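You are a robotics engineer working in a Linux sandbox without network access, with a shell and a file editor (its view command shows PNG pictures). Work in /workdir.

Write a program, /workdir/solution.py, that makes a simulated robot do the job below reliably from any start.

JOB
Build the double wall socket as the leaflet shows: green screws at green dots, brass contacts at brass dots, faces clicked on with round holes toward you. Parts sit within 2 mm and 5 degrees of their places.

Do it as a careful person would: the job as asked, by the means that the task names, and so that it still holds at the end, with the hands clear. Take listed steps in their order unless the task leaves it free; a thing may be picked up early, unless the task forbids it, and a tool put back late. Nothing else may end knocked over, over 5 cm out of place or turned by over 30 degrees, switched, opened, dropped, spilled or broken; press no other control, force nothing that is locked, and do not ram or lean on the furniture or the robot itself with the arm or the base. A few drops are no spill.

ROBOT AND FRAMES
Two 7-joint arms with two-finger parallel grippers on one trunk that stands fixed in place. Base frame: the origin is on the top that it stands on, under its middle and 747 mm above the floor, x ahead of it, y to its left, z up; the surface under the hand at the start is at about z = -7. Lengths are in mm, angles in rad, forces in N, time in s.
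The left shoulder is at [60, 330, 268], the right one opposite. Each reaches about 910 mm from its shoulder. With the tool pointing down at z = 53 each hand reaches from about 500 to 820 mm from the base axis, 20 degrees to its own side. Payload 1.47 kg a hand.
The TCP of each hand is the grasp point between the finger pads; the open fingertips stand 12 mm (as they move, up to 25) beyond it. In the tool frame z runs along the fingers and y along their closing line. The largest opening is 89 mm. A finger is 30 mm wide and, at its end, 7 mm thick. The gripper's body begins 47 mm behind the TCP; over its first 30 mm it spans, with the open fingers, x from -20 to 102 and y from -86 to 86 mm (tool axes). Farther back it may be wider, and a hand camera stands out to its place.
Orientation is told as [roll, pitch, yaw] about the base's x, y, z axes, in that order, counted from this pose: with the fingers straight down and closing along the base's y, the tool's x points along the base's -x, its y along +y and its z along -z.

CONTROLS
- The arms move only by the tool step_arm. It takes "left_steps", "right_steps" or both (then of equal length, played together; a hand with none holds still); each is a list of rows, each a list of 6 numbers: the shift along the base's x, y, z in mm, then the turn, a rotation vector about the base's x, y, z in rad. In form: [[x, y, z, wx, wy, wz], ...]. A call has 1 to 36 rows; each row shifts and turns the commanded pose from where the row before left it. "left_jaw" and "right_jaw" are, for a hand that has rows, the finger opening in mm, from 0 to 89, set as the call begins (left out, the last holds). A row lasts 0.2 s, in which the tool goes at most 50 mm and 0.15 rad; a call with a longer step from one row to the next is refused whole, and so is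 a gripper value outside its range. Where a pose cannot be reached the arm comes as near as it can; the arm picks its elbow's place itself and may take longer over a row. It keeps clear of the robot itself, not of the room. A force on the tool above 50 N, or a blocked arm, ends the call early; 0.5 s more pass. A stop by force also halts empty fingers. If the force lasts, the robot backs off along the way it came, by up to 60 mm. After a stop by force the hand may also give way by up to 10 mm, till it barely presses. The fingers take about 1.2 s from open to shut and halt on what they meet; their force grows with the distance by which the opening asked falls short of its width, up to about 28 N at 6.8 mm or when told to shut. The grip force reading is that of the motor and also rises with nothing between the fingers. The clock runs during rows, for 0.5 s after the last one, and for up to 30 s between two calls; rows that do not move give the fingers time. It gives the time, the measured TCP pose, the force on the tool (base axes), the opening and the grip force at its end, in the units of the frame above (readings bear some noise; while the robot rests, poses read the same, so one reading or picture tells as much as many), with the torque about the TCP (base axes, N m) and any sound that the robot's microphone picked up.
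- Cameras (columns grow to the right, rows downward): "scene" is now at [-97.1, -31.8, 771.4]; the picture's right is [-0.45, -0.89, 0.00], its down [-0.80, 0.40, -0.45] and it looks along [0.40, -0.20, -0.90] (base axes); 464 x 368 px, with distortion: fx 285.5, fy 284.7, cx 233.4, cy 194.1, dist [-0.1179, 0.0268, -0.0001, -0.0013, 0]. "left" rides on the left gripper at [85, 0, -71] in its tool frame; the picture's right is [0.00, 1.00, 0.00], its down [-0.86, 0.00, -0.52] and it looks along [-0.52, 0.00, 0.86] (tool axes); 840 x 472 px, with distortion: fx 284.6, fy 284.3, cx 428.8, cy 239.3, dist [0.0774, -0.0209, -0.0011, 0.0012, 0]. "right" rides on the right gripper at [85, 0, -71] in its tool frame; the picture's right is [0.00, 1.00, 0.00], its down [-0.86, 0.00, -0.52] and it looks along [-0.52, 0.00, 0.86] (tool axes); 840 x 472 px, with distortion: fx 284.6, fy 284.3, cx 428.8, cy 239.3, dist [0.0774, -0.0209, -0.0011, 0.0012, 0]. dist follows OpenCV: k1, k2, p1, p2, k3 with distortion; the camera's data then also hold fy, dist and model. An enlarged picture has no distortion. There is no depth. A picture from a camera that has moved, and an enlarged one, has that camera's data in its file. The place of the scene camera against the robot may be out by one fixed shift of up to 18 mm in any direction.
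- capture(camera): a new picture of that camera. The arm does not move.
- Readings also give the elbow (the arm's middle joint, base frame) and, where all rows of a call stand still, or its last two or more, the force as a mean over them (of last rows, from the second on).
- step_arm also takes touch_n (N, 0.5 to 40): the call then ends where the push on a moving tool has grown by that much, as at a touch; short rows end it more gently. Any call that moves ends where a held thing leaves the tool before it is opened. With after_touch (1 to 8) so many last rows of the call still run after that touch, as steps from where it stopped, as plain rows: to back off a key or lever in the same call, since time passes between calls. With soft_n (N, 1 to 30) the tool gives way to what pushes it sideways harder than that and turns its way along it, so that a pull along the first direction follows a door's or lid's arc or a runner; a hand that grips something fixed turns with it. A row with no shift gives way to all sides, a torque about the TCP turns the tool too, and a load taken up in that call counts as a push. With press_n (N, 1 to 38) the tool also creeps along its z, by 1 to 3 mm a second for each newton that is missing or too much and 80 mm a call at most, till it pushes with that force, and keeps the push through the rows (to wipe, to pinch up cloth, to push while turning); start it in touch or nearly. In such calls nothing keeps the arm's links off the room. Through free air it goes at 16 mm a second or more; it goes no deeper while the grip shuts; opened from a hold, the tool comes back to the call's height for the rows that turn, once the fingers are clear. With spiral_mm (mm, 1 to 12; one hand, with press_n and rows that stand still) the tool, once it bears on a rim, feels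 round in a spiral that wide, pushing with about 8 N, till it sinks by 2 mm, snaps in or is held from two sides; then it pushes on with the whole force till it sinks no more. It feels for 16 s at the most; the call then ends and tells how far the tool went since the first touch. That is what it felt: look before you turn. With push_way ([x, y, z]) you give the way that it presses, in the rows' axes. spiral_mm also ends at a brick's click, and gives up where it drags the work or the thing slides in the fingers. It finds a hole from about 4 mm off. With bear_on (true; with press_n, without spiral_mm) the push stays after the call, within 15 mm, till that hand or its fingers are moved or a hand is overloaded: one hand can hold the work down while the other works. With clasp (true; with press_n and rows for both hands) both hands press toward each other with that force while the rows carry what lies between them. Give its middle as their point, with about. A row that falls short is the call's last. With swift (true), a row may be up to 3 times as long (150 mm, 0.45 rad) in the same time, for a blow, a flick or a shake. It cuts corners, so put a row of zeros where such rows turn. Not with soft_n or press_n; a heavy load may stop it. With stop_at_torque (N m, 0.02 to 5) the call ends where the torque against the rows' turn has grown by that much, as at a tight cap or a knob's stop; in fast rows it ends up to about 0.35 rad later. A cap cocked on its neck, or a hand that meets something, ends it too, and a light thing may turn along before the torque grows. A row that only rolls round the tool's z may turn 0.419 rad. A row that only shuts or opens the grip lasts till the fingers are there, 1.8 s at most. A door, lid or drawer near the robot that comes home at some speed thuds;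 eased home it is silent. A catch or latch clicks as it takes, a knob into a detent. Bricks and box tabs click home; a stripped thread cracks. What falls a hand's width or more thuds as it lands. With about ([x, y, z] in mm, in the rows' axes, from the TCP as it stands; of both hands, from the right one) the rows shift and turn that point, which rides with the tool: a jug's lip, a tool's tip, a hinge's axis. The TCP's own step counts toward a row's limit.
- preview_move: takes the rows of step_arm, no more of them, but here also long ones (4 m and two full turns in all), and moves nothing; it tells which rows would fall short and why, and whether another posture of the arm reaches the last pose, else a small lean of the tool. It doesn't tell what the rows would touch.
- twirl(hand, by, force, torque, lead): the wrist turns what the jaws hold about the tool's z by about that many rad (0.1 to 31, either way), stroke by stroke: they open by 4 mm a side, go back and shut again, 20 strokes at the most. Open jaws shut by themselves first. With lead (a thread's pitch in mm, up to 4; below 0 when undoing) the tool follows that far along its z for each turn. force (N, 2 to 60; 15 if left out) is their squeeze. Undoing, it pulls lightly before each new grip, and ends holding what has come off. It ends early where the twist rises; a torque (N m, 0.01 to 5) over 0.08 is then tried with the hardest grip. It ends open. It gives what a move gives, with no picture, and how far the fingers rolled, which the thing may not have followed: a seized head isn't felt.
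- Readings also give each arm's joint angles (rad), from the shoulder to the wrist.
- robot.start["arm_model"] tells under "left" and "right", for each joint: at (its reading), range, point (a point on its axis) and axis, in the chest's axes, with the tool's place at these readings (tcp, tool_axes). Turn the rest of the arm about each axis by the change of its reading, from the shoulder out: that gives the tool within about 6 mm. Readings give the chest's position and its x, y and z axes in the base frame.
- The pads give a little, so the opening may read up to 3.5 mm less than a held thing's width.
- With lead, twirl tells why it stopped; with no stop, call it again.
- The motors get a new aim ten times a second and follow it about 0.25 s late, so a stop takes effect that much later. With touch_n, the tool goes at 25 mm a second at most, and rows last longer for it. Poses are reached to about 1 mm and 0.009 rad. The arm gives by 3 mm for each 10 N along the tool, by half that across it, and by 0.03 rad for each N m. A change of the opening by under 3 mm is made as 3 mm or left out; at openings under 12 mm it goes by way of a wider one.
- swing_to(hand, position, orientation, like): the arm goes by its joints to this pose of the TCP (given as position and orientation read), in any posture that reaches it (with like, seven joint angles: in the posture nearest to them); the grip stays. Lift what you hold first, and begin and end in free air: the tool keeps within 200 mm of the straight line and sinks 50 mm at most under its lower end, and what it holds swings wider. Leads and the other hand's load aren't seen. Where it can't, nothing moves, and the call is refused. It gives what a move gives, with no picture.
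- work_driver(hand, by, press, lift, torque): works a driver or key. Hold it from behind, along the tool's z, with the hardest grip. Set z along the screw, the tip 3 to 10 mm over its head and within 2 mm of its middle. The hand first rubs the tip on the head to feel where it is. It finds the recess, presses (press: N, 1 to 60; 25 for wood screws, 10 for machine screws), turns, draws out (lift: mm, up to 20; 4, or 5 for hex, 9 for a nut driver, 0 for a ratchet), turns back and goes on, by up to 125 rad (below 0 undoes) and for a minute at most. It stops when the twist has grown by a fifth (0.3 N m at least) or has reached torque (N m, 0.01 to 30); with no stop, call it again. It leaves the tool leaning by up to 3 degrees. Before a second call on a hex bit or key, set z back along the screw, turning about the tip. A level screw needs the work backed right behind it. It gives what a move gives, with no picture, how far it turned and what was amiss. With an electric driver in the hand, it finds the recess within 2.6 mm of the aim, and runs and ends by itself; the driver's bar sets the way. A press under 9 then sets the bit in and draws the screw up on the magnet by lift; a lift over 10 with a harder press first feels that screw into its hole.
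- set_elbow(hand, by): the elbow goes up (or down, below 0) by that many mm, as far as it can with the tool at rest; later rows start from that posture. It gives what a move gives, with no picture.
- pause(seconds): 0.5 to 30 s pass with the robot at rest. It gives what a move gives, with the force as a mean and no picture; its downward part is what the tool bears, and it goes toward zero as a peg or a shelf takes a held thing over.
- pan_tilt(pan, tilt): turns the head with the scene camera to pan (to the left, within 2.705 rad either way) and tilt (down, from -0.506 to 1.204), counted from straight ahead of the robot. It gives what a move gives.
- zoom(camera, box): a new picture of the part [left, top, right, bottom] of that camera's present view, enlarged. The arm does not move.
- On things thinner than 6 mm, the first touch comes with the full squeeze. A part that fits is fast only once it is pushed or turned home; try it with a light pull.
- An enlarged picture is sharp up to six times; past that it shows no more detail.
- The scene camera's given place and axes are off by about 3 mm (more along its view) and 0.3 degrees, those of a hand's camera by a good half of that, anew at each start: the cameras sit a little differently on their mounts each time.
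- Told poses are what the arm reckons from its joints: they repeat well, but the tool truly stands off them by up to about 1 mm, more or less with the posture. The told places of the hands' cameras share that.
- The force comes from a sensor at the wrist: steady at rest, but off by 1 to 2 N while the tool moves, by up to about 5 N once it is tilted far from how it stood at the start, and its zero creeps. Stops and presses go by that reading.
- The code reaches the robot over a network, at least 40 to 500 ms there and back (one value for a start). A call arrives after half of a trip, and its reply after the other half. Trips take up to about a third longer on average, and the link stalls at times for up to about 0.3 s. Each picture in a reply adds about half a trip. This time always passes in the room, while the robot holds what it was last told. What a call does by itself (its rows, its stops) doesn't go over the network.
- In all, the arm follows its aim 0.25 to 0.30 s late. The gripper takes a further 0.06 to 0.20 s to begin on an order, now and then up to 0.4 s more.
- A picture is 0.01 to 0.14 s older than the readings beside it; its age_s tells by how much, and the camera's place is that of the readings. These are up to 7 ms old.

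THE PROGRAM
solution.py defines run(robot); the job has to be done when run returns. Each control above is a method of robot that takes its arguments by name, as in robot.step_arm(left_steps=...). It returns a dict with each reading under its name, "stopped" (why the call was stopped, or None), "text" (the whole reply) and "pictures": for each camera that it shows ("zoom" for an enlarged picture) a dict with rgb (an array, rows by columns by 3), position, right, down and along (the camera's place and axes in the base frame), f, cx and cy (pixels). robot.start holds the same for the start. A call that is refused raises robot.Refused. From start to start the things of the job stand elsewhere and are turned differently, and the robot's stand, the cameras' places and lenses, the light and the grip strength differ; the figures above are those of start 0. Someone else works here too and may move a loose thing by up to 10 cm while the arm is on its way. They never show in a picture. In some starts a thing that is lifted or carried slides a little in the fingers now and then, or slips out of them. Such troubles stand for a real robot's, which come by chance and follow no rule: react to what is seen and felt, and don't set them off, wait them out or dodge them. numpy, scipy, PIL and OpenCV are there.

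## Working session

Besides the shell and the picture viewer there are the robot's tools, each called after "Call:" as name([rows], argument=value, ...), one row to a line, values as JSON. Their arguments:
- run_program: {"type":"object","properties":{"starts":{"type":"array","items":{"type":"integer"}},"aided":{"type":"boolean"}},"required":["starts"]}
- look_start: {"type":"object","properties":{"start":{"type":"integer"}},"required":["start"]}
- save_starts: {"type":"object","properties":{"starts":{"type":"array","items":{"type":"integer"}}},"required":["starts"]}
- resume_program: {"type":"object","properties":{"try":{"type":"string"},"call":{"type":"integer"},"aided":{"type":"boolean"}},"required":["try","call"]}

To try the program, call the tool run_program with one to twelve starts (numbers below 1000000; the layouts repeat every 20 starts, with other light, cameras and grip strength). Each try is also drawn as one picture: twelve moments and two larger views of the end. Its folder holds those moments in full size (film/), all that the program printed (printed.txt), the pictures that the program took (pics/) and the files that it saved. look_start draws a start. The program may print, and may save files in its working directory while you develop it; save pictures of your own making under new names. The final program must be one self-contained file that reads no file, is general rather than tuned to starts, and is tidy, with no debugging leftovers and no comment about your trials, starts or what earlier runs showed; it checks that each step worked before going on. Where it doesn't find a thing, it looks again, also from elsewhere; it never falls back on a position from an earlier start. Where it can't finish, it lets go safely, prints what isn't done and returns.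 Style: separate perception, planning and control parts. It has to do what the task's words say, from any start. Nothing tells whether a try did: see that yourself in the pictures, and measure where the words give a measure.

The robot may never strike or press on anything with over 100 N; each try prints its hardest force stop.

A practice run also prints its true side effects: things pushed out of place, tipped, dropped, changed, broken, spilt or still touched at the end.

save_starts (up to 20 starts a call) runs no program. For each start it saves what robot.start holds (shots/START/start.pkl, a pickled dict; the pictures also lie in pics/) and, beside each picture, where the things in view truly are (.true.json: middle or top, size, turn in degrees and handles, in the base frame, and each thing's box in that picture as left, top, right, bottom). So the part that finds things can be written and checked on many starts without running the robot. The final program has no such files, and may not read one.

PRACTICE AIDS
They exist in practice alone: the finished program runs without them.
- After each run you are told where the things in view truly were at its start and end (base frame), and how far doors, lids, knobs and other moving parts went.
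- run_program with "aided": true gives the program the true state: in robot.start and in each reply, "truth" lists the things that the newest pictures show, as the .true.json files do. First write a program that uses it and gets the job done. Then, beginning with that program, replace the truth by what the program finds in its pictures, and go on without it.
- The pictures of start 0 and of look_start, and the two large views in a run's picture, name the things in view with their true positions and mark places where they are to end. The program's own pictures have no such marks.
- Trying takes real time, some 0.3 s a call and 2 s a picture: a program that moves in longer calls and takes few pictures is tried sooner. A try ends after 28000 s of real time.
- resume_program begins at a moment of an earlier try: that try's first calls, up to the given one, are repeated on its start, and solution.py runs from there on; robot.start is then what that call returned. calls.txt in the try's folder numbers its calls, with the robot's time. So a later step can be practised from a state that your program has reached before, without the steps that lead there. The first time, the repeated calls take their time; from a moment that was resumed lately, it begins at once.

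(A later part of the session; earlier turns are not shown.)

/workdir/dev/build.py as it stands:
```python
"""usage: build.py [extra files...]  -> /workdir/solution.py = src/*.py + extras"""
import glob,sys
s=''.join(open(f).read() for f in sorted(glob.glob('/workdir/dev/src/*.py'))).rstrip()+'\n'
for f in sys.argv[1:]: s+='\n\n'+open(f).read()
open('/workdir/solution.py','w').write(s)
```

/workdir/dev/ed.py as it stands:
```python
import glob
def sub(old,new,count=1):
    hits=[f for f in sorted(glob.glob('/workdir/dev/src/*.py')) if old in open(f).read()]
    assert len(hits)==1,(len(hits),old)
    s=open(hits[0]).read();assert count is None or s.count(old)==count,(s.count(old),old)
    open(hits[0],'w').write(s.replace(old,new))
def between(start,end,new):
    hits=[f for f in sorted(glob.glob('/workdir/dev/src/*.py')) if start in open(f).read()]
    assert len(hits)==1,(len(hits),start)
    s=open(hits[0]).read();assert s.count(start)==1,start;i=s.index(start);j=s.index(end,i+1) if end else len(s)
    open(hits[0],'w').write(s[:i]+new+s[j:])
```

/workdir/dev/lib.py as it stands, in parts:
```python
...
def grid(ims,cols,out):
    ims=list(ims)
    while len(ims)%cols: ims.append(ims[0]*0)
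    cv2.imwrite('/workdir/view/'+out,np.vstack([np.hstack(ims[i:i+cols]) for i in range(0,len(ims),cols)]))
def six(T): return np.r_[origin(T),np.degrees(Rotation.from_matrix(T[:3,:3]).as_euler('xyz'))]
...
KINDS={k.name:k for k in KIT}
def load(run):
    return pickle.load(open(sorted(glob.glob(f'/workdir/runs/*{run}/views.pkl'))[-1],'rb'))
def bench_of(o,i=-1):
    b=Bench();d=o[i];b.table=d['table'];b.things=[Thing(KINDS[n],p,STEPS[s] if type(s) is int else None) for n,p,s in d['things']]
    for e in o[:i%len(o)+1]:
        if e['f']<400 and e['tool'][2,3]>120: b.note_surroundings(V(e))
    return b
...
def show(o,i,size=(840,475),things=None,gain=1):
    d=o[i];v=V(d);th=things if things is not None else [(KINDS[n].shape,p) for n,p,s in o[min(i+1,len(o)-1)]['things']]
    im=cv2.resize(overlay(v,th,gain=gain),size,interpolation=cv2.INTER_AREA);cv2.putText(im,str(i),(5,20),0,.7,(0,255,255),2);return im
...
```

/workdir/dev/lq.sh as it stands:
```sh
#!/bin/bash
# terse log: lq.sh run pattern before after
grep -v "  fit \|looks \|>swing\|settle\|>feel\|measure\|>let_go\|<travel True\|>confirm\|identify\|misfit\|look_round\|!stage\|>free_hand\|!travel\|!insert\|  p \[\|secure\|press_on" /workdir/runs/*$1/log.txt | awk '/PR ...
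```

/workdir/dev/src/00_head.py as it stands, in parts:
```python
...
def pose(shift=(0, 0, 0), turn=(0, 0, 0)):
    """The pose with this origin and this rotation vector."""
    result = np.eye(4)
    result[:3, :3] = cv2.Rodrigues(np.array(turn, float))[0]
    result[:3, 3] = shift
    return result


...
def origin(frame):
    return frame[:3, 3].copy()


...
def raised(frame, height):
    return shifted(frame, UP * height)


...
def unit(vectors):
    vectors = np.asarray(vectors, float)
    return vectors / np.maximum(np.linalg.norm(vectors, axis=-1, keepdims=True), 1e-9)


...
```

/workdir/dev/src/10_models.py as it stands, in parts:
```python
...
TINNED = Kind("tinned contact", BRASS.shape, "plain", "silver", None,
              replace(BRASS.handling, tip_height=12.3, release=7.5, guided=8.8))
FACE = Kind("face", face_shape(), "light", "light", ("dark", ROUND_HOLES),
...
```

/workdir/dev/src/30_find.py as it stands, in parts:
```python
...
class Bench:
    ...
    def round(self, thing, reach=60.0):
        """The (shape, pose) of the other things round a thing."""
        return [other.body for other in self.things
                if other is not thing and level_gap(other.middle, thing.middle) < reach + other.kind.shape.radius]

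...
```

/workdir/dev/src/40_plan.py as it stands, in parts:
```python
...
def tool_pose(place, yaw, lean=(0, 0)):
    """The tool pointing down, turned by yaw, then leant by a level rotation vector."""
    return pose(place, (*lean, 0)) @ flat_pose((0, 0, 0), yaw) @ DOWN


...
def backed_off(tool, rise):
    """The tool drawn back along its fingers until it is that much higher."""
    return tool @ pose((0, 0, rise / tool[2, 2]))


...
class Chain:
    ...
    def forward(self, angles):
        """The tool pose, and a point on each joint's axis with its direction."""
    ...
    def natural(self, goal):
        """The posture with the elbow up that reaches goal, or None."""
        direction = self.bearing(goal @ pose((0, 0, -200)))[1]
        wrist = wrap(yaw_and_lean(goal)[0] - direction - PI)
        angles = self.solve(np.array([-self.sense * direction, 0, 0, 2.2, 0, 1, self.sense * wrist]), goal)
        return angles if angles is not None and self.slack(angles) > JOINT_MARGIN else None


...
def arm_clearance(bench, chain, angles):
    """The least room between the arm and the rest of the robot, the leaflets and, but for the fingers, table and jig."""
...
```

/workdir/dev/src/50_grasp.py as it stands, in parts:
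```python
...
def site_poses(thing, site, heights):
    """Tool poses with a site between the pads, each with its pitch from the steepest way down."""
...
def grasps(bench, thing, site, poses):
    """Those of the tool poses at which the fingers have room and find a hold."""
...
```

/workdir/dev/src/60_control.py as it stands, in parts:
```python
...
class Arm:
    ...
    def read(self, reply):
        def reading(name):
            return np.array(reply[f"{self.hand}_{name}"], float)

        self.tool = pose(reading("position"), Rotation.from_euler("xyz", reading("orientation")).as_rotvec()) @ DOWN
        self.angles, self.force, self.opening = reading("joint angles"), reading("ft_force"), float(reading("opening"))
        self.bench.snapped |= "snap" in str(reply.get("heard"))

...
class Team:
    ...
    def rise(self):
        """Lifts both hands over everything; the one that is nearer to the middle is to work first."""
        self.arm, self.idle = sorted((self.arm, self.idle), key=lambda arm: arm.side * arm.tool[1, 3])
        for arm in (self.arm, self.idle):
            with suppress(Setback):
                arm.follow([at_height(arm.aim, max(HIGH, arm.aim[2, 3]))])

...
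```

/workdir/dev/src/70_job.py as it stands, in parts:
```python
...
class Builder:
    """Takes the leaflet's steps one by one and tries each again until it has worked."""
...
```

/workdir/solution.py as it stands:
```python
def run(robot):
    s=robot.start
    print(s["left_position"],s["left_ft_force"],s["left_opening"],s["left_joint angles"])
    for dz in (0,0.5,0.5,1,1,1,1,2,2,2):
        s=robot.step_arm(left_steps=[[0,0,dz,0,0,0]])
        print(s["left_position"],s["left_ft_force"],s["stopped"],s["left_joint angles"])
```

Call:
resume_program(try="029_start96", call=269)

```text
start 96: the program ran to its end; ended at 539 s after 10 calls; force stops 0; side effects: none; picture: runs/030_start96/film.png
truly, at the start (base frame, mm): socket bracket middle [152.0, 119.0, 0.0], turned 32.0 degrees; socket back middle [222.0, 324.0, -2.0], turned -37.0 degrees; brass contact middle [266.0, -153.0, 5.0], turned 4.0 degrees; tinned contact middle [270.0, -212.0, 5.0], turned 4.0 degrees; socket bracket middle [275.0, 176.0, 0.0], turned 157.0 degrees; socket back middle [398.0, 49.0, -2.0], turned -66.0 degrees; brass contact middle [268.0, -183.0, 5.0], turned 4.0 degrees; tinned contact middle [272.0, -242.0, 5.0], turned 4.0 degrees; wall plate middle [398.0, -180.0, 11.0], turned 51.0 degrees; socket face middle [117.0, -229.0, -1.0], turned 107.0 degrees; socket face middle [380.0, 275.0, -1.0], turned 179.0 degrees; leaflet middle [596.0, 18.0, 123.0], turned -87.0 degrees; zinc bracket middle [465.0, -435.0, 0.0], turned 18.0 degrees; zinc bracket middle [347.0, -458.0, 0.0], turned 86.0 degrees
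truly, at the end (base frame, mm): socket back middle [287.0, -21.0, 12.0], turned 4.0 degrees; brass contact middle [285.0, 35.0, 17.0], turned 4.0 degrees; tinned contact middle [285.0, 24.0, 17.0], turned 4.0 degrees; socket bracket middle [285.0, 30.0, 12.0], turned 4.0 degrees; socket back middle [285.0, 30.0, 12.0], turned 4.0 degrees; brass contact middle [286.0, -16.0, 17.0], turned 4.0 degrees; tinned contact middle [288.0, -27.0, 17.0], turned 4.0 degrees; wall plate middle [398.0, -180.0, 11.0], turned 51.0 degrees; socket face middle [117.0, -229.0, -1.0], turned 107.0 degrees; socket face middle [380.0, 275.0, -1.0], turned 179.0 degrees; leaflet middle [596.0, 18.0, 123.0], turned -87.0 degrees; zinc bracket middle [347.0, -458.0, 0.0], turned 86.0 degrees; zinc bracket middle [267.0, -468.0, 0.0], turned -80.0 degrees; zinc bracket middle [465.0, -435.0, 0.0], turned 18.0 degrees
[289.0, -27.7, 50.4] [-0.2, -0.2, 2.8] 8.1 [0.836, 0.178, 0.164, 2.409, -0.061, 0.564, -2.032]
[289.0, -27.6, 50.4] [-0.1, -0.3, 3.0] None [0.836, 0.178, 0.164, 2.409, -0.061, 0.564, -2.032]
[289.0, -27.5, 50.4] [0.3, -0.4, 1.0] None [0.836, 0.178, 0.164, 2.409, -0.061, 0.564, -2.032]
[289.0, -27.6, 50.4] [0.2, 0.0, 0.6] None [0.836, 0.178, 0.164, 2.409, -0.061, 0.564, -2.032]
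[289.0, -27.5, 51.6] [-0.1, -0.1, 0.2] None [0.834, 0.175, 0.164, 2.409, -0.059, 0.567, -2.032]
[288.6, -27.2, 53.1] [0.2, -0.6, 0.4] None [0.834, 0.169, 0.164, 2.409, -0.058, 0.571, -2.033]
[288.8, -27.4, 54.0] [0.1, -0.7, 0.4] None [0.834, 0.168, 0.166, 2.409, -0.058, 0.574, -2.033]
[288.6, -27.2, 54.9] [0.1, -0.5, 0.5] None [0.834, 0.164, 0.166, 2.409, -0.056, 0.576, -2.033]
[288.6, -27.2, 57.1] [0.1, -0.3, 0.4] None [0.833, 0.159, 0.168, 2.409, -0.054, 0.581, -2.035]
[288.8, -27.3, 59.2] [0.1, 0.0, 0.2] None [0.833, 0.154, 0.168, 2.407, -0.052, 0.588, -2.037]
[288.7, -27.4, 61.3] [0.0, -0.1, 0.0] None [0.831, 0.148, 0.169, 2.405, -0.051, 0.593, -2.039]
```

```bash
cd /workdir/dev; python3 - <<'E'
from ed import *
sub("tip_height=12.3, release=7.5, guided=8.8","tip_height=13, release=8.6, guided=10")
E
W=230 ./lq.sh 029_start96 ">install face(0, -26" 0 22; echo; W=200 ./lq.sh 029_start94 ">install face(0, -26" 0 8; echo; W=200 ./lq.sh 029_start80 "held thing left" 3 62
```

```text
 430 788.4 v170 >install face(0, -26.0, 14.6)
 430 788.4 v170 >stage . [287.4, -21.2, 15.7, 0.0, -0.0, 3.9]
 430 788.4 v170 >take right face@[117.3, -228.5, -11.7, 0.0, 0.0, 106.7] tool[132.1, -224.1, 17.8, -0.0, 35.0, 16.7] w63.2 o73.2 c1.4 ->[160.0, -140.0, -10.8, 0.0, 0.0, 49.0]
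 431 793.5 v170 >travel [167.0, -213.6, 69.8, -179.9, -35.0, -163.3]
 434 796.8 v171 <confirm None face@[116.4, -229.2, -11.0, -0.0, -0.0, 106.9] table -10.9
 436 804.3 v171 <feel None tool [130.4, -224.6, 18.7, 0.2, 34.8, 17.1] off [-0.7 0.1 0.1] F [-0.5 0.1 0.4] o 73.5
 438 807.9 v171 >lay_down .
 438 807.9 v171 >travel [171.2, -149.7, 70.9, 180.0, -34.9, 139.0] (20, 3) .
 442 819.2 v172 <feel None tool [171.6, -149.8, 18.5, 0.2, 35.0, -40.6] off [-0.0 -0.0 -0. ] F [-0.4 -0.4 1.3] o 63.3
 444 822.6 v172 >take left face@[159.9, -139.9, -11.0, 0.0, -0.3, 49.3] tool[159.8, -140.0, 16.1, 0.0, -0.3, 49.3] w34 o44 c-0.9 ->[287.4, -21.2, 15.7, 0.0, -0.0, 3.9]
 444 822.6 v172 >travel [119.8, -709.9, 370.0, -180.0, 0.0, -90.0]
 444 822.6 v172 <travel False 
 444 822.6 v172 !take the right arm finds no way to its side
 445 825.0 v172 >take left face@[159.9, -139.9, -11.0, 0.0, -0.3, 49.3] tool[159.8, -140.0, 16.1, 0.0, -0.3, 49.3] w34 o44 c-1.5 ->[287.4, -21.2, 15.7, 0.0, -0.0, 3.9]
 445 825.0 v172 >travel [119.8, -709.9, 370.0, -180.0, 0.0, -90.0]
 445 825.0 v172 <travel False 
 445 825.0 v172 !take the right arm finds no way to its side
 446 827.3 v172 >take left face@[159.9, -139.9, -11.0, 0.0, -0.3, 49.3] tool[159.8, -140.0, 16.1, 0.0, -0.3, 49.3] w34 o44 c-1.5 ->[287.4, -21.2, 15.7, 0.0, -0.0, 3.9]
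 446 827.3 v172 >travel [119.8, -709.9, 370.0, -180.0, 0.0, -90.0]
 446 827.3 v172 <travel False 
 446 827.3 v172 !take the right arm finds no way to its side
 447 829.7 v172 >take left face@[159.9, -139.9, -11.0, 0.0, -0.3, 49.3] tool[159.8, -140.0, 16.1, 0.0, -0.3, 49.3] w34 o44 c-1.5 ->[287.4, -21.2, 15.7, 0.0, -0.0, 3.9]
 447 829.7 v172 >travel [119.8, -709.9, 370.0, -180.0, 0.0, -90.0]

 483 915.5 v122 >install face(0, -26.0, 14.6)
 483 915.5 v122 >stage . [297.0, -104.8, 21.2, -0.0, -0.0, -9.9]
 484 921.7 v122 >recover face [ 102.1 -246.5 4.2]
 485 923.7 v122 >stage . [302.0, -79.6, 33.0, -0.0, -0.0, -9.9]
 485 923.7 v122 >take left wall plate@[352.2, -308.1, 13.0, 0.0, -0.0, 14.3] tool[352.2, -308.1, 39.0, 0.0, 0.0, 14.3] w21.4 o35.4 c-1.4 ->[360.0, 100.0, -5.4, 0.0, 0.0, -9.9]
 486 928.2 v122 >travel [352.2, -308.1, 91.0, 179.9, 0.0, -165.6]
 489 934.1 v123 <confirm None wall plate@[352.2, -307.2, 12.6, 0.0, -0.1, 14.4] table -5.4
 491 940.7 v123 <feel None tool [352.7, -306.9, 38.9, 0.1, 0.0, 14.3] off [0.3 0.3 0.2 ] F [-0.9 0. -0.2] o 35.3
 493 943.9 v123 >lay_down .
```

```bash
cd /workdir/dev; W=200 ./lq.sh 029_start80 "STOP" 3 62
```

```text
(no output)
```

```bash
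cd /workdir/dev; sed -i 's/\\|measure\\|/\\|measure_\\|/' lq.sh; W=200 ./lq.sh 029_start80 "STOP" 3 52
```

```text
 131 230.8 v47 <feel None tool [264.1, 119.2, 21.1, 0.0, -0.2, -175.9] off [0.3 0.1 0.6] F [ 0.7 -0.3 0.3] o 20.8
 133 234.1 v47 >insert bracket(0, -26.0, 0)
 133 234.1 v47 >travel [267.2, -220.9, 72.6, 180.0, 0.0, 169.6] (188, 3) .
 135 236.8 v47 STOP stopped in row 8 (left hand): the held thing left the tool; 
 137 240.5 v47 >recover bracket [256. 22.8 54.6]
 138 242.8 v47 >travel [255.9, 22.8, 161.9, 180.0, 0.0, -45.3]
 154 245.2 v61 >travel [255.9, 22.8, 161.9, 180.0, 0.0, 75.0]
 170 277.2 v75 >travel [255.9, 22.8, 161.9, -180.0, 0.0, -165.6]
 179 312.1 v82 >stage . [269.7, -208.6, 3.9, 0.0, -0.0, -10.3]
 179 312.1 v82 >take left bracket@[248.4, 29.5, -2.7, -60.9, 0.0, -167.6] tool[243.2, 15.8, 29.7, -0.0, -15.0, 102.3] w8.2 o15.2 c-0.6 ->[250.0, 10.0, -8.0, 0.0, 0.0, 79.6]
 180 325.0 v82 >travel [246.2, 2.2, 81.7, -179.9, 15.0, -77.6]
 183 329.6 v83 <confirm None bracket@[248.5, 29.3, -2.5, -60.0, 0.0, -167.6] table -8.1
 185 336.2 v83 <feel None tool [243.3, 15.2, 29.8, -0.1, -15.1, 102.3] off [ 0.1 -0.5 -0.3 ] F [ 1.4 -0.6 0.4] o 15.7
 187 339.5 v83 >lay_down .
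 187 339.5 v83 >travel [273.1, 13.9, 70.7, 180.0, -45.9, 169.6] (188, 3) .
 191 350.5 v84 <feel None tool [273.3, 13.8, 21.6, -0.0, 46.0, -10.3] off [ 0.2 -0.1 0. ] F [ 0.2 -0.4 -0.7] o 8.0
 193 353.9 v84 >take left bracket@[250.1, 9.8, -5.3, 0.1, 0.0, 79.6] tool[262.5, 7.6, 22.7, -0.1, -0.0, -100.3] w4.6 o20.6 c-1.0 ->[269.7, -208.6, 3.9, 0.0, -0.0, -10.3]
 194 355.2 v84 >travel [262.7, 7.6, 74.7, -179.8, 0.0, 79.6]
 198 369.5 v84 <swing None tool [262.3, 7.5, 74.6, -0.1, -0.2, -100.5] off [0. 0. 0.] F [ 0.5 -0.2 0.2] o 20.0
 199 369.5 v85 <confirm None bracket@[251.6, 9.4, -7.5, -0.0, 0.0, 79.5] table -8.1
 201 376.9 v85 <feel None tool [264.4, 7.5, 21.0, -0.1, -0.1, -100.5] off [0.3 0.2 0.3] F [ 0.7 -0.3 0.1] o 20.0
 203 380.2 v85 >insert bracket(0, -26.0, 0)
 203 380.2 v85 >travel [267.7, -221.0, 72.4, -180.0, -0.0, -10.3] (188, 3) .
 208 395.1 v86 <feel None tool [269.9, -220.9, 37.3, -0.1, -3.6, 169.6] off [0.1 0.2 0.3] F [ 0.4 -0.2 -0.3] o 4.8
 211 398.8 v87 >install back(0, 26.0, 1.5)
 211 398.8 v87 >take left back@[434.4, 137.1, -7.7, 0.0, -0.0, -5.8] tool[434.4, 137.0, 19.8, 0.0, -0.0, -5.8] w34 o44 c-1.7 ->[278.9, -157.3, 5.4, -0.0, -0.0, -9.9]
 212 401.2 v87 >travel [434.4, 137.0, 71.8, 179.9, 0.0, 174.1]
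 215 407.9 v88 <confirm None back@[434.8, 137.1, -7.1, -0.0, -0.0, -5.8] table -8.0
 217 414.5 v88 <feel None tool [435.5, 137.3, 21.0, 0.0, 0.2, -5.7] off [0.5 0.2 0.5] F [ 0.5 -0.2 0.2] o 44.0
 219 417.7 v88 >insert back(0, 26.0, 1.5)
 219 417.7 v88 >travel [279.5, -157.4, 72.0, -179.9, 0.0, 170.0] (140, 3) .
 222 424.4 v88 <swing None tool [280.1, -157.1, 71.7, 0.0, -0.1, -9.9] off [0. 0. 0.] F [ 0.5 0.1 -0.5] o 33.9
 225 434.7 v89 <feel None tool [279.6, -157.5, 34.6, 0.0, -0.1, -10.0] off [-0.3 -0.2 -0. ] F [ 0.4 -0.1 0. ] o 33.9
 228 438.1 v90 >install back(0, -26.0, 1.5)
 228 438.1 v90 >take left back@[113.3, -145.2, -7.4, 0.0, 0.0, 61.0] tool[113.3, -145.2, 20.2, 0.0, 0.0, 61.0] w34 o44 c-0.6 ->[269.8, -208.4, 5.8, 0.0, 0.0, -10.3]
 229 440.0 v90 >travel [113.3, -145.1, 72.2, 179.9, -0.0, -118.9]
 232 444.2 v91 <confirm None back@[111.6, -144.6, -7.5, -0.0, -0.0, 60.9] table -7.6
 234 451.1 v91 <feel None tool [111.3, -144.5, 19.9, -0.2, 0.0, 61.0] off [-0.4 0.1 -0.2] F [ 0.3 -0.3 0.1] o 44.0
 236 454.4 v91 >insert back(0, -26.0, 1.5)
 236 454.4 v91 >travel [269.9, -208.5, 71.8, 179.9, -0.0, 169.6] (140, 3) .
 241 469.5 v92 <feel None tool [269.2, -208.6, 33.7, -0.1, 0.2, -10.3] off [ 0.0 -0.2 -0.0] F [ 0.5 -0.1 0.1] o 33.9
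 244 472.9 v93 >install brass contact(0, 31.4, 5.4)
 244 472.9 v93 >stage . [280.5, -152.1, 9.5, -0.0, 0.1, -9.8]
 244 472.9 v93 >take right brass contact@[212.9, -360.4, -1.0, 0.0, -0.0, 169.4] tool[221.2, -361.9, 37.1, 0.0, -25.0, 169.4] w4 o16 c0.2 ->[270.0, -50.0, -7.7, 0.0, 0.0, -10.3]
 244 472.9 v93 >travel [120.0, 709.8, 370.0, 180.0, 0.0, 90.0]
 248 490.1 v93 >travel [245.0, -366.3, 89.1, 179.9, 25.0, -10.5]
 252 494.3 v95 <confirm None brass contact@[209.2, -359.0, -1.9, 0.0, -0.0, 169.6] table -7.8
 254 502.6 v95 <feel None tool [217.6, -360.1, 35.9, 0.1, -25.5, 169.6] off [ 0.1 0.4 -0.2] F [-0.3 0.6 0.1] o 16.0
 256 505.9 v95 >lay_down .
 256 505.9 v95 >travel [261.7, -48.4, 82.1, 180.0, 24.9, 169.6] (56, 3) .
 259 514.5 v95 <swing None tool [261.8, -48.7, 82.2, -0.0, -24.9, -10.3] off [0. 0. 0.] F [0.3 0.4 0.3] o 4.0
 261 521.6 v96 <feel None tool [261.3, -47.5, 29.8, -0.0, -24.9, -10.3] off [-0.2 0.6 0.0] F [0.4 0.5 1.3] o 4.0
 263 525.3 v96 >take right brass contact@[269.7, -49.3, -7.9, 0.0, 0.0, -10.3] tool[269.7, -49.3, 28.1, 0.0, 0.0, -10.3] w4 o16 c-1.1 ->[280.5, -152.1, 9.5, -0.0, 0.1, -9.8]
 264 526.6 v96 >travel [269.8, -49.4, 80.1, 179.9, -0.0, 169.6]
 267 529.2 v97 <confirm None brass contact@[267.8, -49.1, -7.7, -0.0, 0.0, -10.4] table -7.8
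 269 536.1 v97 <feel None tool [268.1, -49.0, 28.3, 0.1, 0.1, -10.3] off [ 0.2 0.1 -0.1 ] F [0.1 0.4 0.4] o 16.0
```

```bash
cd /workdir/dev; W=220 ./lq.sh 029_start80 "install brass contact(0, -20" 0 52
```

```text
 280 557.2 v99 >install brass contact(0, -20.6, 5.4)
 280 557.2 v99 >stage . [270.7, -204.0, 9.2, 0.0, -0.0, -10.2]
 280 557.2 v99 >take right brass contact@[215.1, -330.3, -2.0, 0.0, -0.0, 169.4] tool[216.4, -323.3, 25.1, 0.0, 45.0, 79.4] w48 o60 c0.0 ->[270.0, -50.0, -8.0, 0.0, 0.0, -10.3]
 281 562.4 v99 >travel [226.0, -272.2, 77.1, 180.0, -45.0, -100.5]
 285 577.8 v99 <swing None tool [226.0, -272.3, 77.1, 0.2, 44.9, 79.5] off [0. 0. 0.] F [ 0. 0.6 -0.2] o 59.5
 287 577.8 v101 <confirm None brass contact@[216.7, -331.1, -1.3, -0.0, -0.0, 169.6] table -8.1
 289 586.5 v101 <feel None tool [218.4, -324.4, 26.2, -0.4, 44.9, 79.5] off [ 0.4 -0.1 0.4] F [ 0.2 0.9 -0.1] o 59.5
 291 590.3 v101 >lay_down .
 291 590.3 v101 >travel [268.6, -57.2, 72.0, 180.0, -44.9, 79.6] (56, 3) .
 293 595.8 v101 STOP stopped in row 22 (right hand): the held thing left the tool; 
 293 595.8 v101 !lay_down stopped in row 22 (right hand): the held thing left the tool; 
 295 599.6 v101 >recover brass contact [ 353.1 -148.8 55.8]
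 296 601.8 v101 >travel [353.1, -148.7, 161.9, 180.0, 0.0, 2.1]
 306 604.2 v109 >stage . [270.7, -204.0, 9.2, 0.0, -0.0, -10.2]
 306 604.2 v109 >take right brass contact@[379.6, -176.4, -4.9, 74.5, -4.0, -105.2] tool[359.7, -169.3, 20.1, -4.2, -14.9, -14.1] w48 o60 c0.8 ->[330.0, -60.0, -8.0, 0.0, 0.0, -10.3]
 307 615.7 v109 >travel [347.2, -162.1, 72.1, -175.7, 14.9, 165.8]
 310 623.6 v109 <swing None tool [347.4, -161.9, 71.8, -3.9, -14.9, -14.2] off [0. 0. 0.] F [0.7 0.3 0.3] o 60.0
 311 623.6 v110 <confirm None brass contact@[380.8, -178.0, -6.0, 89.9, 0.0, -106.0] table -8.1
 311 623.6 v110 !take a brass contact lies otherwise than planned for
 313 627.9 v110 >stage . [270.7, -204.0, 9.2, 0.0, -0.0, -10.2]
 313 627.9 v110 >take left brass contact@[380.8, -178.0, -6.0, 89.9, 0.0, -106.0] tool[372.4, -175.5, 18.0, 0.0, 0.0, 73.9] w17.5 o24.5 c-0.6 ->[328.4, -68.5, -6.0, 90.0, 0.0, 169.6]
 313 627.9 v110 >travel [119.9, -710.1, 370.0, -180.0, 0.0, -90.0]
 316 639.6 v110 >travel [372.4, -175.6, 70.0, 179.9, -0.0, -106.0]
 320 651.7 v111 <confirm None brass contact@[391.0, -180.6, -4.7, 93.5, 0.8, -106.2] table -8.1
 320 651.7 v111 !take a brass contact lies otherwise than planned for
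 322 656.1 v111 >stage . [270.7, -204.0, 9.2, 0.0, -0.0, -10.2]
 322 656.1 v111 >take left brass contact@[391.0, -180.6, -4.7, 93.5, 0.8, -106.2] tool[381.4, -177.8, 18.8, 3.5, 0.0, -106.2] w17.5 o29.5 c0.4 ->[322.8, -64.9, -6.0, 90.0, 0.0, 124.6]
 323 659.5 v111 >travel [378.3, -176.9, 70.8, 176.4, 0.0, 73.7]
 326 666.1 v112 <confirm None brass contact@[380.0, -176.8, -5.1, 91.0, -1.8, -106.0] table -8.1
 326 666.1 v112 !take a brass contact lies otherwise than planned for
 328 670.5 v112 >stage . [270.7, -204.0, 9.2, 0.0, -0.0, -10.2]
 328 670.5 v112 >take right brass contact@[380.0, -176.8, -5.1, 91.0, -1.8, -106.0] tool[366.5, -172.2, 16.7, -1.8, 0.0, -16.0] w48 o60 c0.7 ->[322.8, -64.9, -6.0, 90.0, 0.0, 124.6]
 328 670.5 v112 >travel [120.0, 709.8, 370.0, 180.0, 0.0, 90.0]
 331 680.0 v112 >travel [367.0, -170.6, 68.7, -178.1, -0.0, 163.9]
 334 688.2 v113 <confirm None brass contact@[379.8, -177.4, -6.0, 90.0, 0.0, -106.1] table -8.1
 336 695.2 v113 <feel None tool [366.6, -172.8, 16.0, -2.0, 0.0, -15.9] off [ 0.3 0.1 -0.0] F [0.1 0.1 0. ] o 60.0
 338 699.2 v113 >lay_down .
 338 699.2 v113 >travel [333.4, -57.5, 70.0, 180.0, -1.0, 34.6] (56, 3) .
 342 711.7 v114 <feel None tool [335.2, -56.9, 18.3, -1.1, 0.2, -144.1] off [0.3 0.2 0.0] F [-0.1 0.7 0.4] o 48.0
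 344 715.6 v114 >stage . [270.7, -204.0, 9.2, 0.0, -0.0, -10.2]
 344 715.6 v114 >take right brass contact@[322.8, -64.7, -6.5, 90.1, -0.3, 124.8] tool[330.1, -59.7, 17.3, -0.1, -0.0, -55.1] w17.5 o29.5 c-1.3 ->[322.8, -64.9, -6.0, 90.0, 0.0, 124.6]
 345 718.6 v114 >travel [330.2, -59.6, 69.3, -179.8, 0.0, 124.8]
 348 723.3 v115 <confirm None brass contact@[323.7, -63.9, -5.6, 91.0, 0.8, 125.0] table -8.1
 350 730.5 v115 <feel None tool [330.5, -58.3, 18.5, -0.2, -0.1, -55.0] off [-0.4 0.4 0.0] F [0.2 0.4 0.9] o 30.1
 352 734.1 v115 >lay_down .
 352 734.1 v115 >travel [329.5, -59.2, 70.5, 180.0, 0.3, 124.6] (56, 3) .
 356 742.8 v116 <feel None tool [329.6, -59.6, 19.1, -0.1, -0.5, -55.0] off [-0.1 -0.0 -0. ] F [0.4 0.6 0.8] o 17.9
 358 746.1 v116 >stage . [270.7, -204.0, 9.2, 0.0, -0.0, -10.2]
 358 746.1 v116 >take left brass contact@[322.6, -65.0, -5.5, 90.1, 0.1, 125.1] tool[345.4, -49.0, 16.3, -0.3, 64.0, 34.7] w48 o60 c1.9 ->[330.0, -60.0, -8.0, 0.0, 0.0, -10.3]
 358 746.1 v116 >travel [119.9, -710.1, 370.0, -180.0, 0.0, -90.0]
 362 759.0 v116 >travel [432.5, 12.3, 68.3, -179.6, -64.0, -145.2]
 362 759.0 v116 <travel False 
 362 759.0 v116 !take the left hand finds no way to a brass contact
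```

```bash
cd /workdir/dev
export OMP_NUM_THREADS=1 OPENBLAS_NUM_THREADS=1; python3 - <<'E'
from lib import *
for h,c in CH.items():
    print(h,c.low,c.high,c.sense)
    t,p,a=c.forward(np.zeros(7));print(p);print(a);print(t)
E
cat x_probe.py | head -60
```

```text
left [-3.05 -2.02 -3.05 -0.05 -3.05 -1.66 -3.05] [3.05 2.06 3.05 3.16 3.05 3.11 3.05] 1.0
[[  60.07  329.89  267.9 ]
 [  60.07  329.89  267.9 ]
 [  60.04  329.86  560.94]
 [ 112.54  329.86  560.89]
 [  35.02  329.9   903.48]
 [  35.02  329.9   903.48]
 [ -40.89  329.88 1000.4 ]]
[[ 0.  0. -1.]
 [ 0.  1.  0.]
 [-0.  0. -1.]
 [ 0.  1. -0.]
 [ 0.  0. -1.]
 [ 0.  1. -0.]
 [ 0. -0. -1.]]
[[  -1.     -0.     -0.    -40.85]
 [   0.     -1.      0.    329.89]
 [  -0.      0.      1.   1150.2 ]
 [   0.      0.      0.      1.  ]]
right [-3.05 -2.02 -3.05 -0.05 -3.05 -1.66 -3.05] [3.05 2.06 3.05 3.16 3.05 3.11 3.05] -1.0
[[  59.93 -330.11  267.9 ]
 [  59.93 -330.11  267.9 ]
 [  59.91 -330.13  560.91]
 [ 112.42 -330.1   560.98]
 [  34.98 -330.09  903.49]
 [  34.98 -330.09  903.49]
 [ -41.   -330.07 1000.45]]
[[ 0.  0.  1.]
 [ 0.  1.  0.]
 [-0.  0.  1.]
 [ 0.  1. -0.]
 [-0.  0.  1.]
 [ 0.  1. -0.]
 [-0.  0.  1.]]
[[  -1.     -0.     -0.    -41.02]
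 [   0.     -1.      0.   -329.99]
 [  -0.      0.      1.   1150.25]
 [   0.      0.      0.      1.  ]]
import pickle,time
TIGHTEST_FOLD=3.16
def run(robot):
    b=Builder(robot);b.team.rise();rng=np.random.default_rng(int(abs(robot.start['pictures']['scene']['position'][0]*1000+robot.start['pictures']['scene']['position'][2]*77)));out=[]
    arm=b.team.use('left');arm.set_jaw(30);t0=time.time()
    while time.time()-t0<700:
        a=rng.uniform(-.15,1.1);r=rng.uniform(200,420);yaw=rng.uniform(-PI,PI);pitch=np.radians(rng.choice([0,0,0,15,-15,25,-25,35,45,64]))
        T=tool_pose((60+r*np.cos(a),330+r*np.sin(a),48),yaw)@pose(turn=(0,pitch,0))
        q=arm.chain.natural(T)
        if not reaches(b.bench,arm.chain,T) or (q[3]<2.8 and abs(q[5])>.3 and rng.random()<.9): continue
        try:
            a2=rng.uniform(-.8,1.3);arm.travel(tool_pose((60+380*np.cos(a2),330+380*np.sin(a2),130),yaw+rng.normal()*.7))
            if not arm.travel(raised(T,48),then=[T]): continue
            arm.straighten();L=[(0,arm.angles,0,0)]
            for i in range(6):
                rows,reached=arm.rows(line(arm.aim,raised(arm.aim,-8),1.4,1))
                rep=robot.step_arm(**rows);arm.read(rep);arm.aim=reached;L.append((rep['time_s'],arm.angles,*gap(arm.tool,arm.aim)))
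                if rep['stopped']: arm.aim=arm.tool;print(rep['stopped'][:90]);break
            out.append(dict(T=T,q=q,L=L,pitch=pitch));arm.follow([raised(T,70)])
        except Setback as e: print(e)
    pickle.dump(out,open('probe.pkl','wb'));print(len(out))
```

View /workdir/runs/029_start94/film.png

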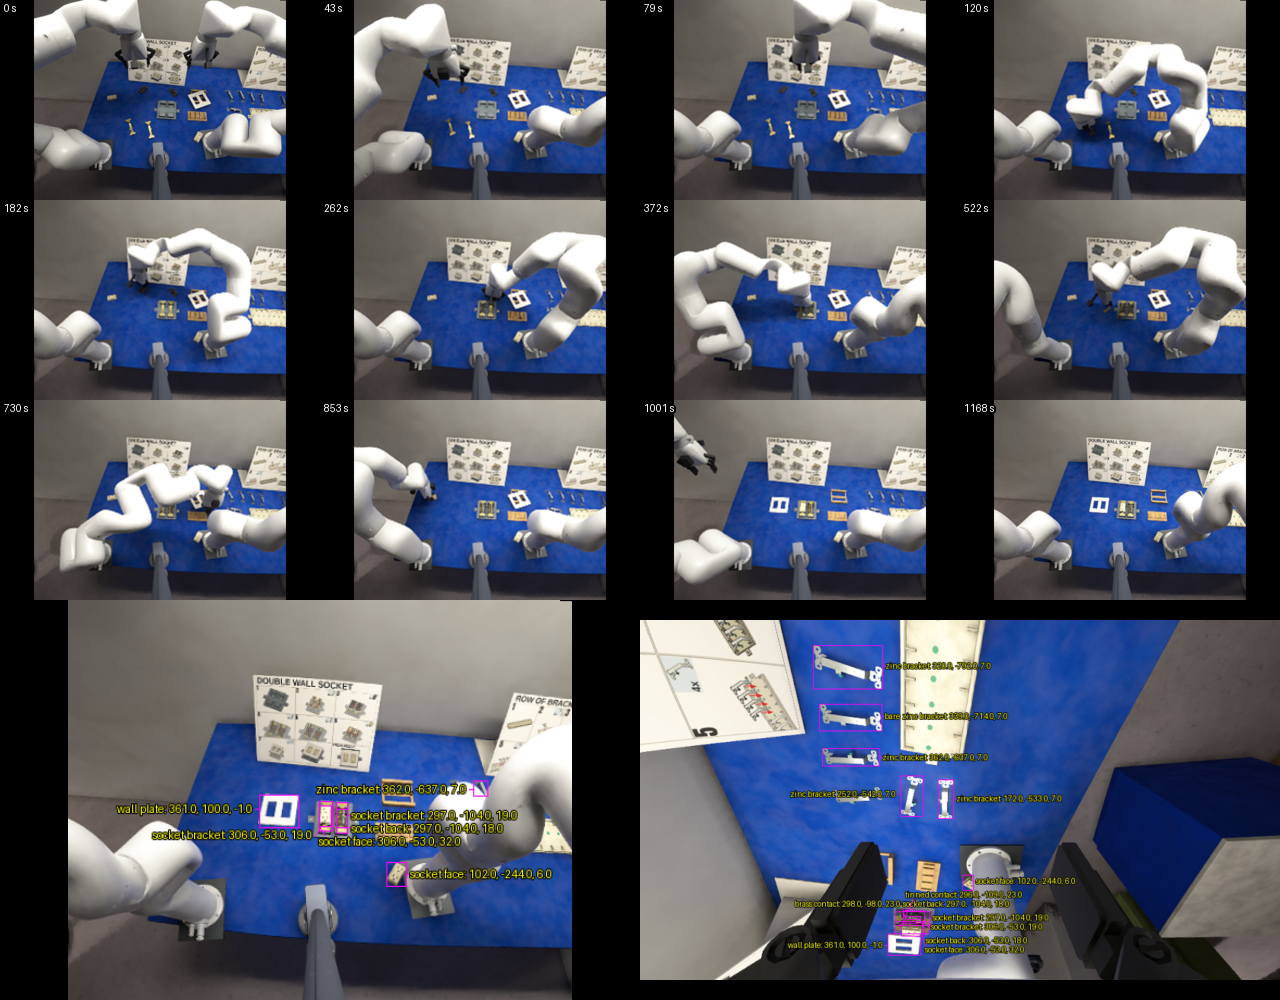

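```bash
cd /workdir/dev; export OMP_NUM_THREADS=1 OPENBLAS_NUM_THREADS=1; python3 - <<'E'
from lib import *
o=load('029_start94');b=bench_of(o,122)
f=[t for t in b.things if t.kind is FACE and t.pose[0,3]<150][0];print(six(f.pose),b.table)
sites=FACE.handling.sites
for site in sites[:2]:
    for g in grasps(b,f,site,site_poses(f,site,(0.8,5,10))):
        for h,c in CH.items():
            r=[]
            for P in (g.tool,raised(g.tool,52),backed_off(g.tool,52)):
                q=c.natural(P);r.append(None if q is None else (round(arm_clearance(b,c,q)),round(q[3],2),round(q[5],2)))
            if all(r) and min(x[0] for x in r)>-6: print(h,site.axis,six(g.tool@DOWN),round(g.cost,2),[tuple(map(float,x)) for x in r])
E
cat > x_probe2.py <<'E'
def run(robot):
    np.set_printoptions(precision=2,suppress=True,linewidth=200)
    b=Builder(robot);b.team.rise();arm=b.team.use('right');c=arm.chain
    t=[0]
    def sw(T,q=None,tag=''):
        q=c.natural(T) if q is None else q
        if q is None: print(tag,'none');return
        q0=arm.angles;P=np.array([origin(c.forward(a)[0]) for a in np.linspace(q0,q,30)])
        sag=min(P[0,2],P[-1,2])-P[:,2].min();dev=np.linalg.norm(np.cross(P-P[0],unit(P[-1]-P[0])),axis=1).max()
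        cl=min(arm_clearance(b.bench,c,a) for a in np.linspace(q0,q,30))
        t0=robot.pause(seconds=.5)['time_s']
        try:
            r=robot.swing_to(hand='right',position=origin(T).tolist(),orientation=Rotation.from_matrix((T@DOWN)[:3,:3]).as_euler('xyz').tolist(),like=q.tolist());arm.read(r)
            print(tag,f"dq max {np.abs(q-q0).max():.2f} len {np.linalg.norm(np.diff(P,axis=0),axis=1).sum():.0f} sag {sag:.0f} dev {dev:.0f} cl {cl:.0f} end {arm_clearance(b.bench,c,q):.0f} t {r['time_s']-t0:.1f} err {np.abs(arm.angles-q).max():.3f}",r['stopped'],[l for l in r['text'].split('\n') if not l.startswith(('left','right_','chest','head','time','right joints'))], arm.angles if np.abs(arm.angles-q).max()>.05 else '')
        except robot.Refused as e: print(tag,f'sag {sag:.0f} dev {dev:.0f} cl {cl:.0f} end {arm_clearance(b.bench,c,q):.0f} REFUSED',e)
    P=lambda x,y,z,yaw=0,p=0: tool_pose((x,y,z),yaw)@pose(turn=(0,p,0))
    sw(P(300,-330,250,PI),tag='a');sw(P(300,-300,250,PI),tag='b');sw(P(300,-200,250,PI),tag='c');sw(P(300,100,250,PI),tag='d')
    sw(P(300,100,250,PI+2),tag='e');sw(P(200,-650,250,PI/2),tag='f');sw(P(200,200,250,-PI/2),tag='g');sw(P(0,-750,250,PI/2),tag='dev')
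    sw(P(300,-300,250,PI));sw(P(200,100,200,-PI/2));sw(P(-200,50,200,-PI/2),tag='mast');sw(P(200,100,200,-PI/2),tag='back')
    for y in (200,240,260,280,300): sw(P(190,y,160,-PI/2+1.8),tag=f'other{y}');sw(P(250,100,200,-PI/2+1))
E
python3 build.py x_probe2.py
```

```text
[ 102.06 -246.54   -5.     -0.04   -0.01  -40.88] -5.4151525813621175
left 0 [ 112.63 -234.32   19.22   -0.02   55.     49.1 ] -0.01 [(-3.0, 2.07, 0.65), (-5.0, 2.13, 0.7), (36.0, 2.25, 0.82)]
left 0 [ 116.23 -230.16   19.22   -0.02   55.     49.1 ] 0.17 [(-1.0, 2.09, 0.66), (-3.0, 2.14, 0.71), (36.0, 2.26, 0.83)]
left 0 [ 120.81 -224.87   19.22   -0.02   55.     49.1 ] 0.69 [(-1.0, 2.1, 0.67), (0.0, 2.15, 0.72), (36.0, 2.27, 0.84)]
left 0 [ 110.96 -236.25   17.72   -0.03   64.     49.09] 0.03 [(-5.0, 2.07, 0.84), (-5.0, 2.13, 0.87), (27.0, 2.28, 1.03)]
left 0 [ 110.96 -236.25   21.92   -0.03   64.     49.09] 0.32 [(-5.0, 2.08, 0.84), (-5.0, 2.14, 0.87), (31.0, 2.28, 1.03)]
left 0 [ 114.56 -232.09   17.72   -0.03   64.     49.09] 0.17 [(-4.0, 2.08, 0.85), (0.0, 2.14, 0.88), (27.0, 2.28, 1.04)]
left 0 [ 114.56 -232.09   21.92   -0.03   64.     49.09] 0.41 [(-4.0, 2.09, 0.85), (0.0, 2.15, 0.88), (31.0, 2.29, 1.04)]
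```

Call:
run_program(starts=[17], aided=true)

```text
start 17: the program ran to its end; ended at 71 s after 51 calls; force stops 0; side effects: none; picture: runs/031_start17/film.png
truly, at the start (base frame, mm): socket bracket middle [199.0, 53.0, 8.0], turned -14.0 degrees; socket back middle [187.0, -169.0, 6.0], turned 131.0 degrees; brass contact middle [315.0, -234.0, 13.0], turned 7.0 degrees; tinned contact middle [322.0, -293.0, 13.0], turned 7.0 degrees; socket bracket middle [257.0, 202.0, 8.0], turned -174.0 degrees; socket back middle [388.0, 94.0, 6.0], turned -77.0 degrees; brass contact middle [318.0, -264.0, 13.0], turned 7.0 degrees; tinned contact middle [326.0, -323.0, 13.0], turned 7.0 degrees; wall plate middle [464.0, -54.0, 0.0], turned -174.0 degrees; socket face middle [520.0, -435.0, 7.0], turned -3.0 degrees; socket face middle [142.0, 228.0, 7.0], turned 52.0 degrees; leaflet middle [656.0, -31.0, 130.0], turned -82.0 degrees; zinc bracket middle [529.0, -505.0, 8.0], turned 21.0 degrees; zinc bracket middle [412.0, -534.0, 8.0], turned 89.0 degrees; zinc bracket middle [333.0, -549.0, 8.0], turned -77.0 degrees
truly, at the end (base frame, mm): socket bracket middle [199.0, 53.0, 8.0], turned -14.0 degrees; socket back middle [187.0, -169.0, 6.0], turned 131.0 degrees; brass contact middle [315.0, -234.0, 13.0], turned 7.0 degrees; tinned contact middle [322.0, -293.0, 13.0], turned 7.0 degrees; socket bracket middle [257.0, 202.0, 8.0], turned -174.0 degrees; socket back middle [388.0, 94.0, 6.0], turned -77.0 degrees; brass contact middle [318.0, -264.0, 13.0], turned 7.0 degrees; tinned contact middle [326.0, -323.0, 13.0], turned 7.0 degrees; wall plate middle [464.0, -54.0, 0.0], turned -174.0 degrees; socket face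 middle [520.0, -435.0, 7.0], turned -3.0 degrees; socket face middle [142.0, 228.0, 7.0], turned 52.0 degrees; leaflet middle [656.0, -31.0, 130.0], turned -82.0 degrees
a dq max 2.56 len 198 sag 0 dev 12 cl 90 end 90 t 3.8 err 0.011 None [] 
b dq max 0.12 len 30 sag 0 dev 0 cl 91 end 91 t 1.1 err 0.005 None [] 
c dq max 0.38 len 101 sag 0 dev 5 cl 91 end 103 t 1.3 err 0.018 None [] 
d dq max 0.78 len 311 sag 0 dev 37 cl 103 end 148 t 2.7 err 0.072 None [] [ 0.99  0.06  0.07  1.91 -0.01  1.18  1.06]
e dq max 2.00 len 1 sag 0 dev 0 cl 115 end 115 t 4.0 err 0.161 None [] [ 0.91  0.06  0.16  1.9  -0.01  1.18 -0.93]
f dq max 2.07 len 947 sag 0 dev 240 cl 115 end 134 t 3.3 err 0.007 None [] 
g sag 0 dev 312 cl 2 end 2 REFUSED it found no way there; nothing moved
dev dq max 0.55 len 227 sag 0 dev 17 cl 134 end 155 t 1.5 err 0.049 None [] 
 dq max 1.79 len 636 sag 0 dev 142 cl 91 end 91 t 3.0 err 0.005 None [] 
 dq max 1.14 len 450 sag 0 dev 74 cl 53 end 53 t 2.2 err 0.096 None [] [ 1.16 -0.02  0.1   2.15 -0.    1.02 -0.31]
mast sag 0 dev 47 cl -35 end 71 REFUSED it found no way there; nothing moved
back dq max 0.10 len 1 sag 0 dev 0 cl 52 end 53 t 1.1 err 0.097 None [] [ 1.16 -0.02  0.09  2.15  0.01  1.01 -0.32]
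other200 sag 0 dev 5 cl -16 end -4 REFUSED it found no way there; nothing moved
 dq max 1.09 len 49 sag 0 dev 1 cl 47 end 63 t 2.2 err 0.069 None [] [ 1.09  0.03  0.07  2.08 -0.    1.03 -1.42]
other240 sag 0 dev 9 cl -37 end -37 REFUSED it found no way there; nothing moved
 dq max 0.07 len 1 sag 0 dev 0 cl 63 end 63 t 1.0 err 0.070 None [] [ 1.09  0.03  0.07  2.09 -0.    1.03 -1.42]
other260 sag 0 dev 12 cl -48 end -48 REFUSED it found no way there; nothing moved
 dq max 0.07 len 1 sag 0 dev 0 cl 63 end 63 t 1.0 err 0.070 None [] [ 1.09  0.03  0.07  2.09 -0.    1.03 -1.42]
other280 sag 0 dev 15 cl -50 end -50 REFUSED it found no way there; nothing moved
 dq max 0.07 len 1 sag 0 dev 0 cl 63 end 63 t 1.0 err 0.070 None [] [ 1.09  0.03  0.07  2.09 -0.    1.03 -1.42]
other300 sag 0 dev 19 cl -43 end -41 REFUSED it found no way there; nothing moved
 dq max 0.07 len 1 sag 0 dev 0 cl 63 end 63 t 0.9 err 0.070 None [] [ 1.09  0.03  0.07  2.09 -0.    1.03 -1.42]
```

```bash
cd /workdir/dev; export OMP_NUM_THREADS=1 OPENBLAS_NUM_THREADS=1; awk '$1==320' ../runs/029_start80/log.txt | grep "fit\|looks" | cut -c1-170; python3 - <<'E'
from lib import *
o=load('029_start80')
grid([show(o,i,(800,450),[(KINDS[n].shape,p) for n,p,s in o[i+1]['things'] if n.startswith('brass')]) for i in (109,110,111,112)],2,'a.png')
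E
```

```text
 320  651.7 v111        fit brass contact fit[379.61, -176.96, -6.07, 90.0, -0.01, -106.05] s0.52 n188 d [-0.7 -0.   1.5  0.  -0.   0. ]
 320  651.7 v111        fit brass contact fit[379.77, -176.37, -7.14, 90.55, 0.34, -106.02] s0.55 n188 d [-1.3 -1.1  1.5  0.6 -0.  -0.3]
 320  651.7 v111        fit brass contact fit[391.17, -180.43, -6.06, 90.01, -0.0, -106.36] s0.31 n220 d [ -0.5   0.  -10.6   0.   -0.4   0. ]
 320  651.7 v111        fit brass contact fit[391.46, -179.75, -6.44, 93.57, 0.83, -106.2] s0.51 n223 d [ -1.2  -0.4 -10.7   3.6  -0.2  -0.8]
 320  651.7 v111        looks brass contact True True s0.52 n188 brass:0.98 golden:0.95 table:0.00 mark 0.50
 320  651.7 v111        looks brass contact True True s0.51 n223 brass:0.25 golden:0.24 table:0.71 mark 0.50
```

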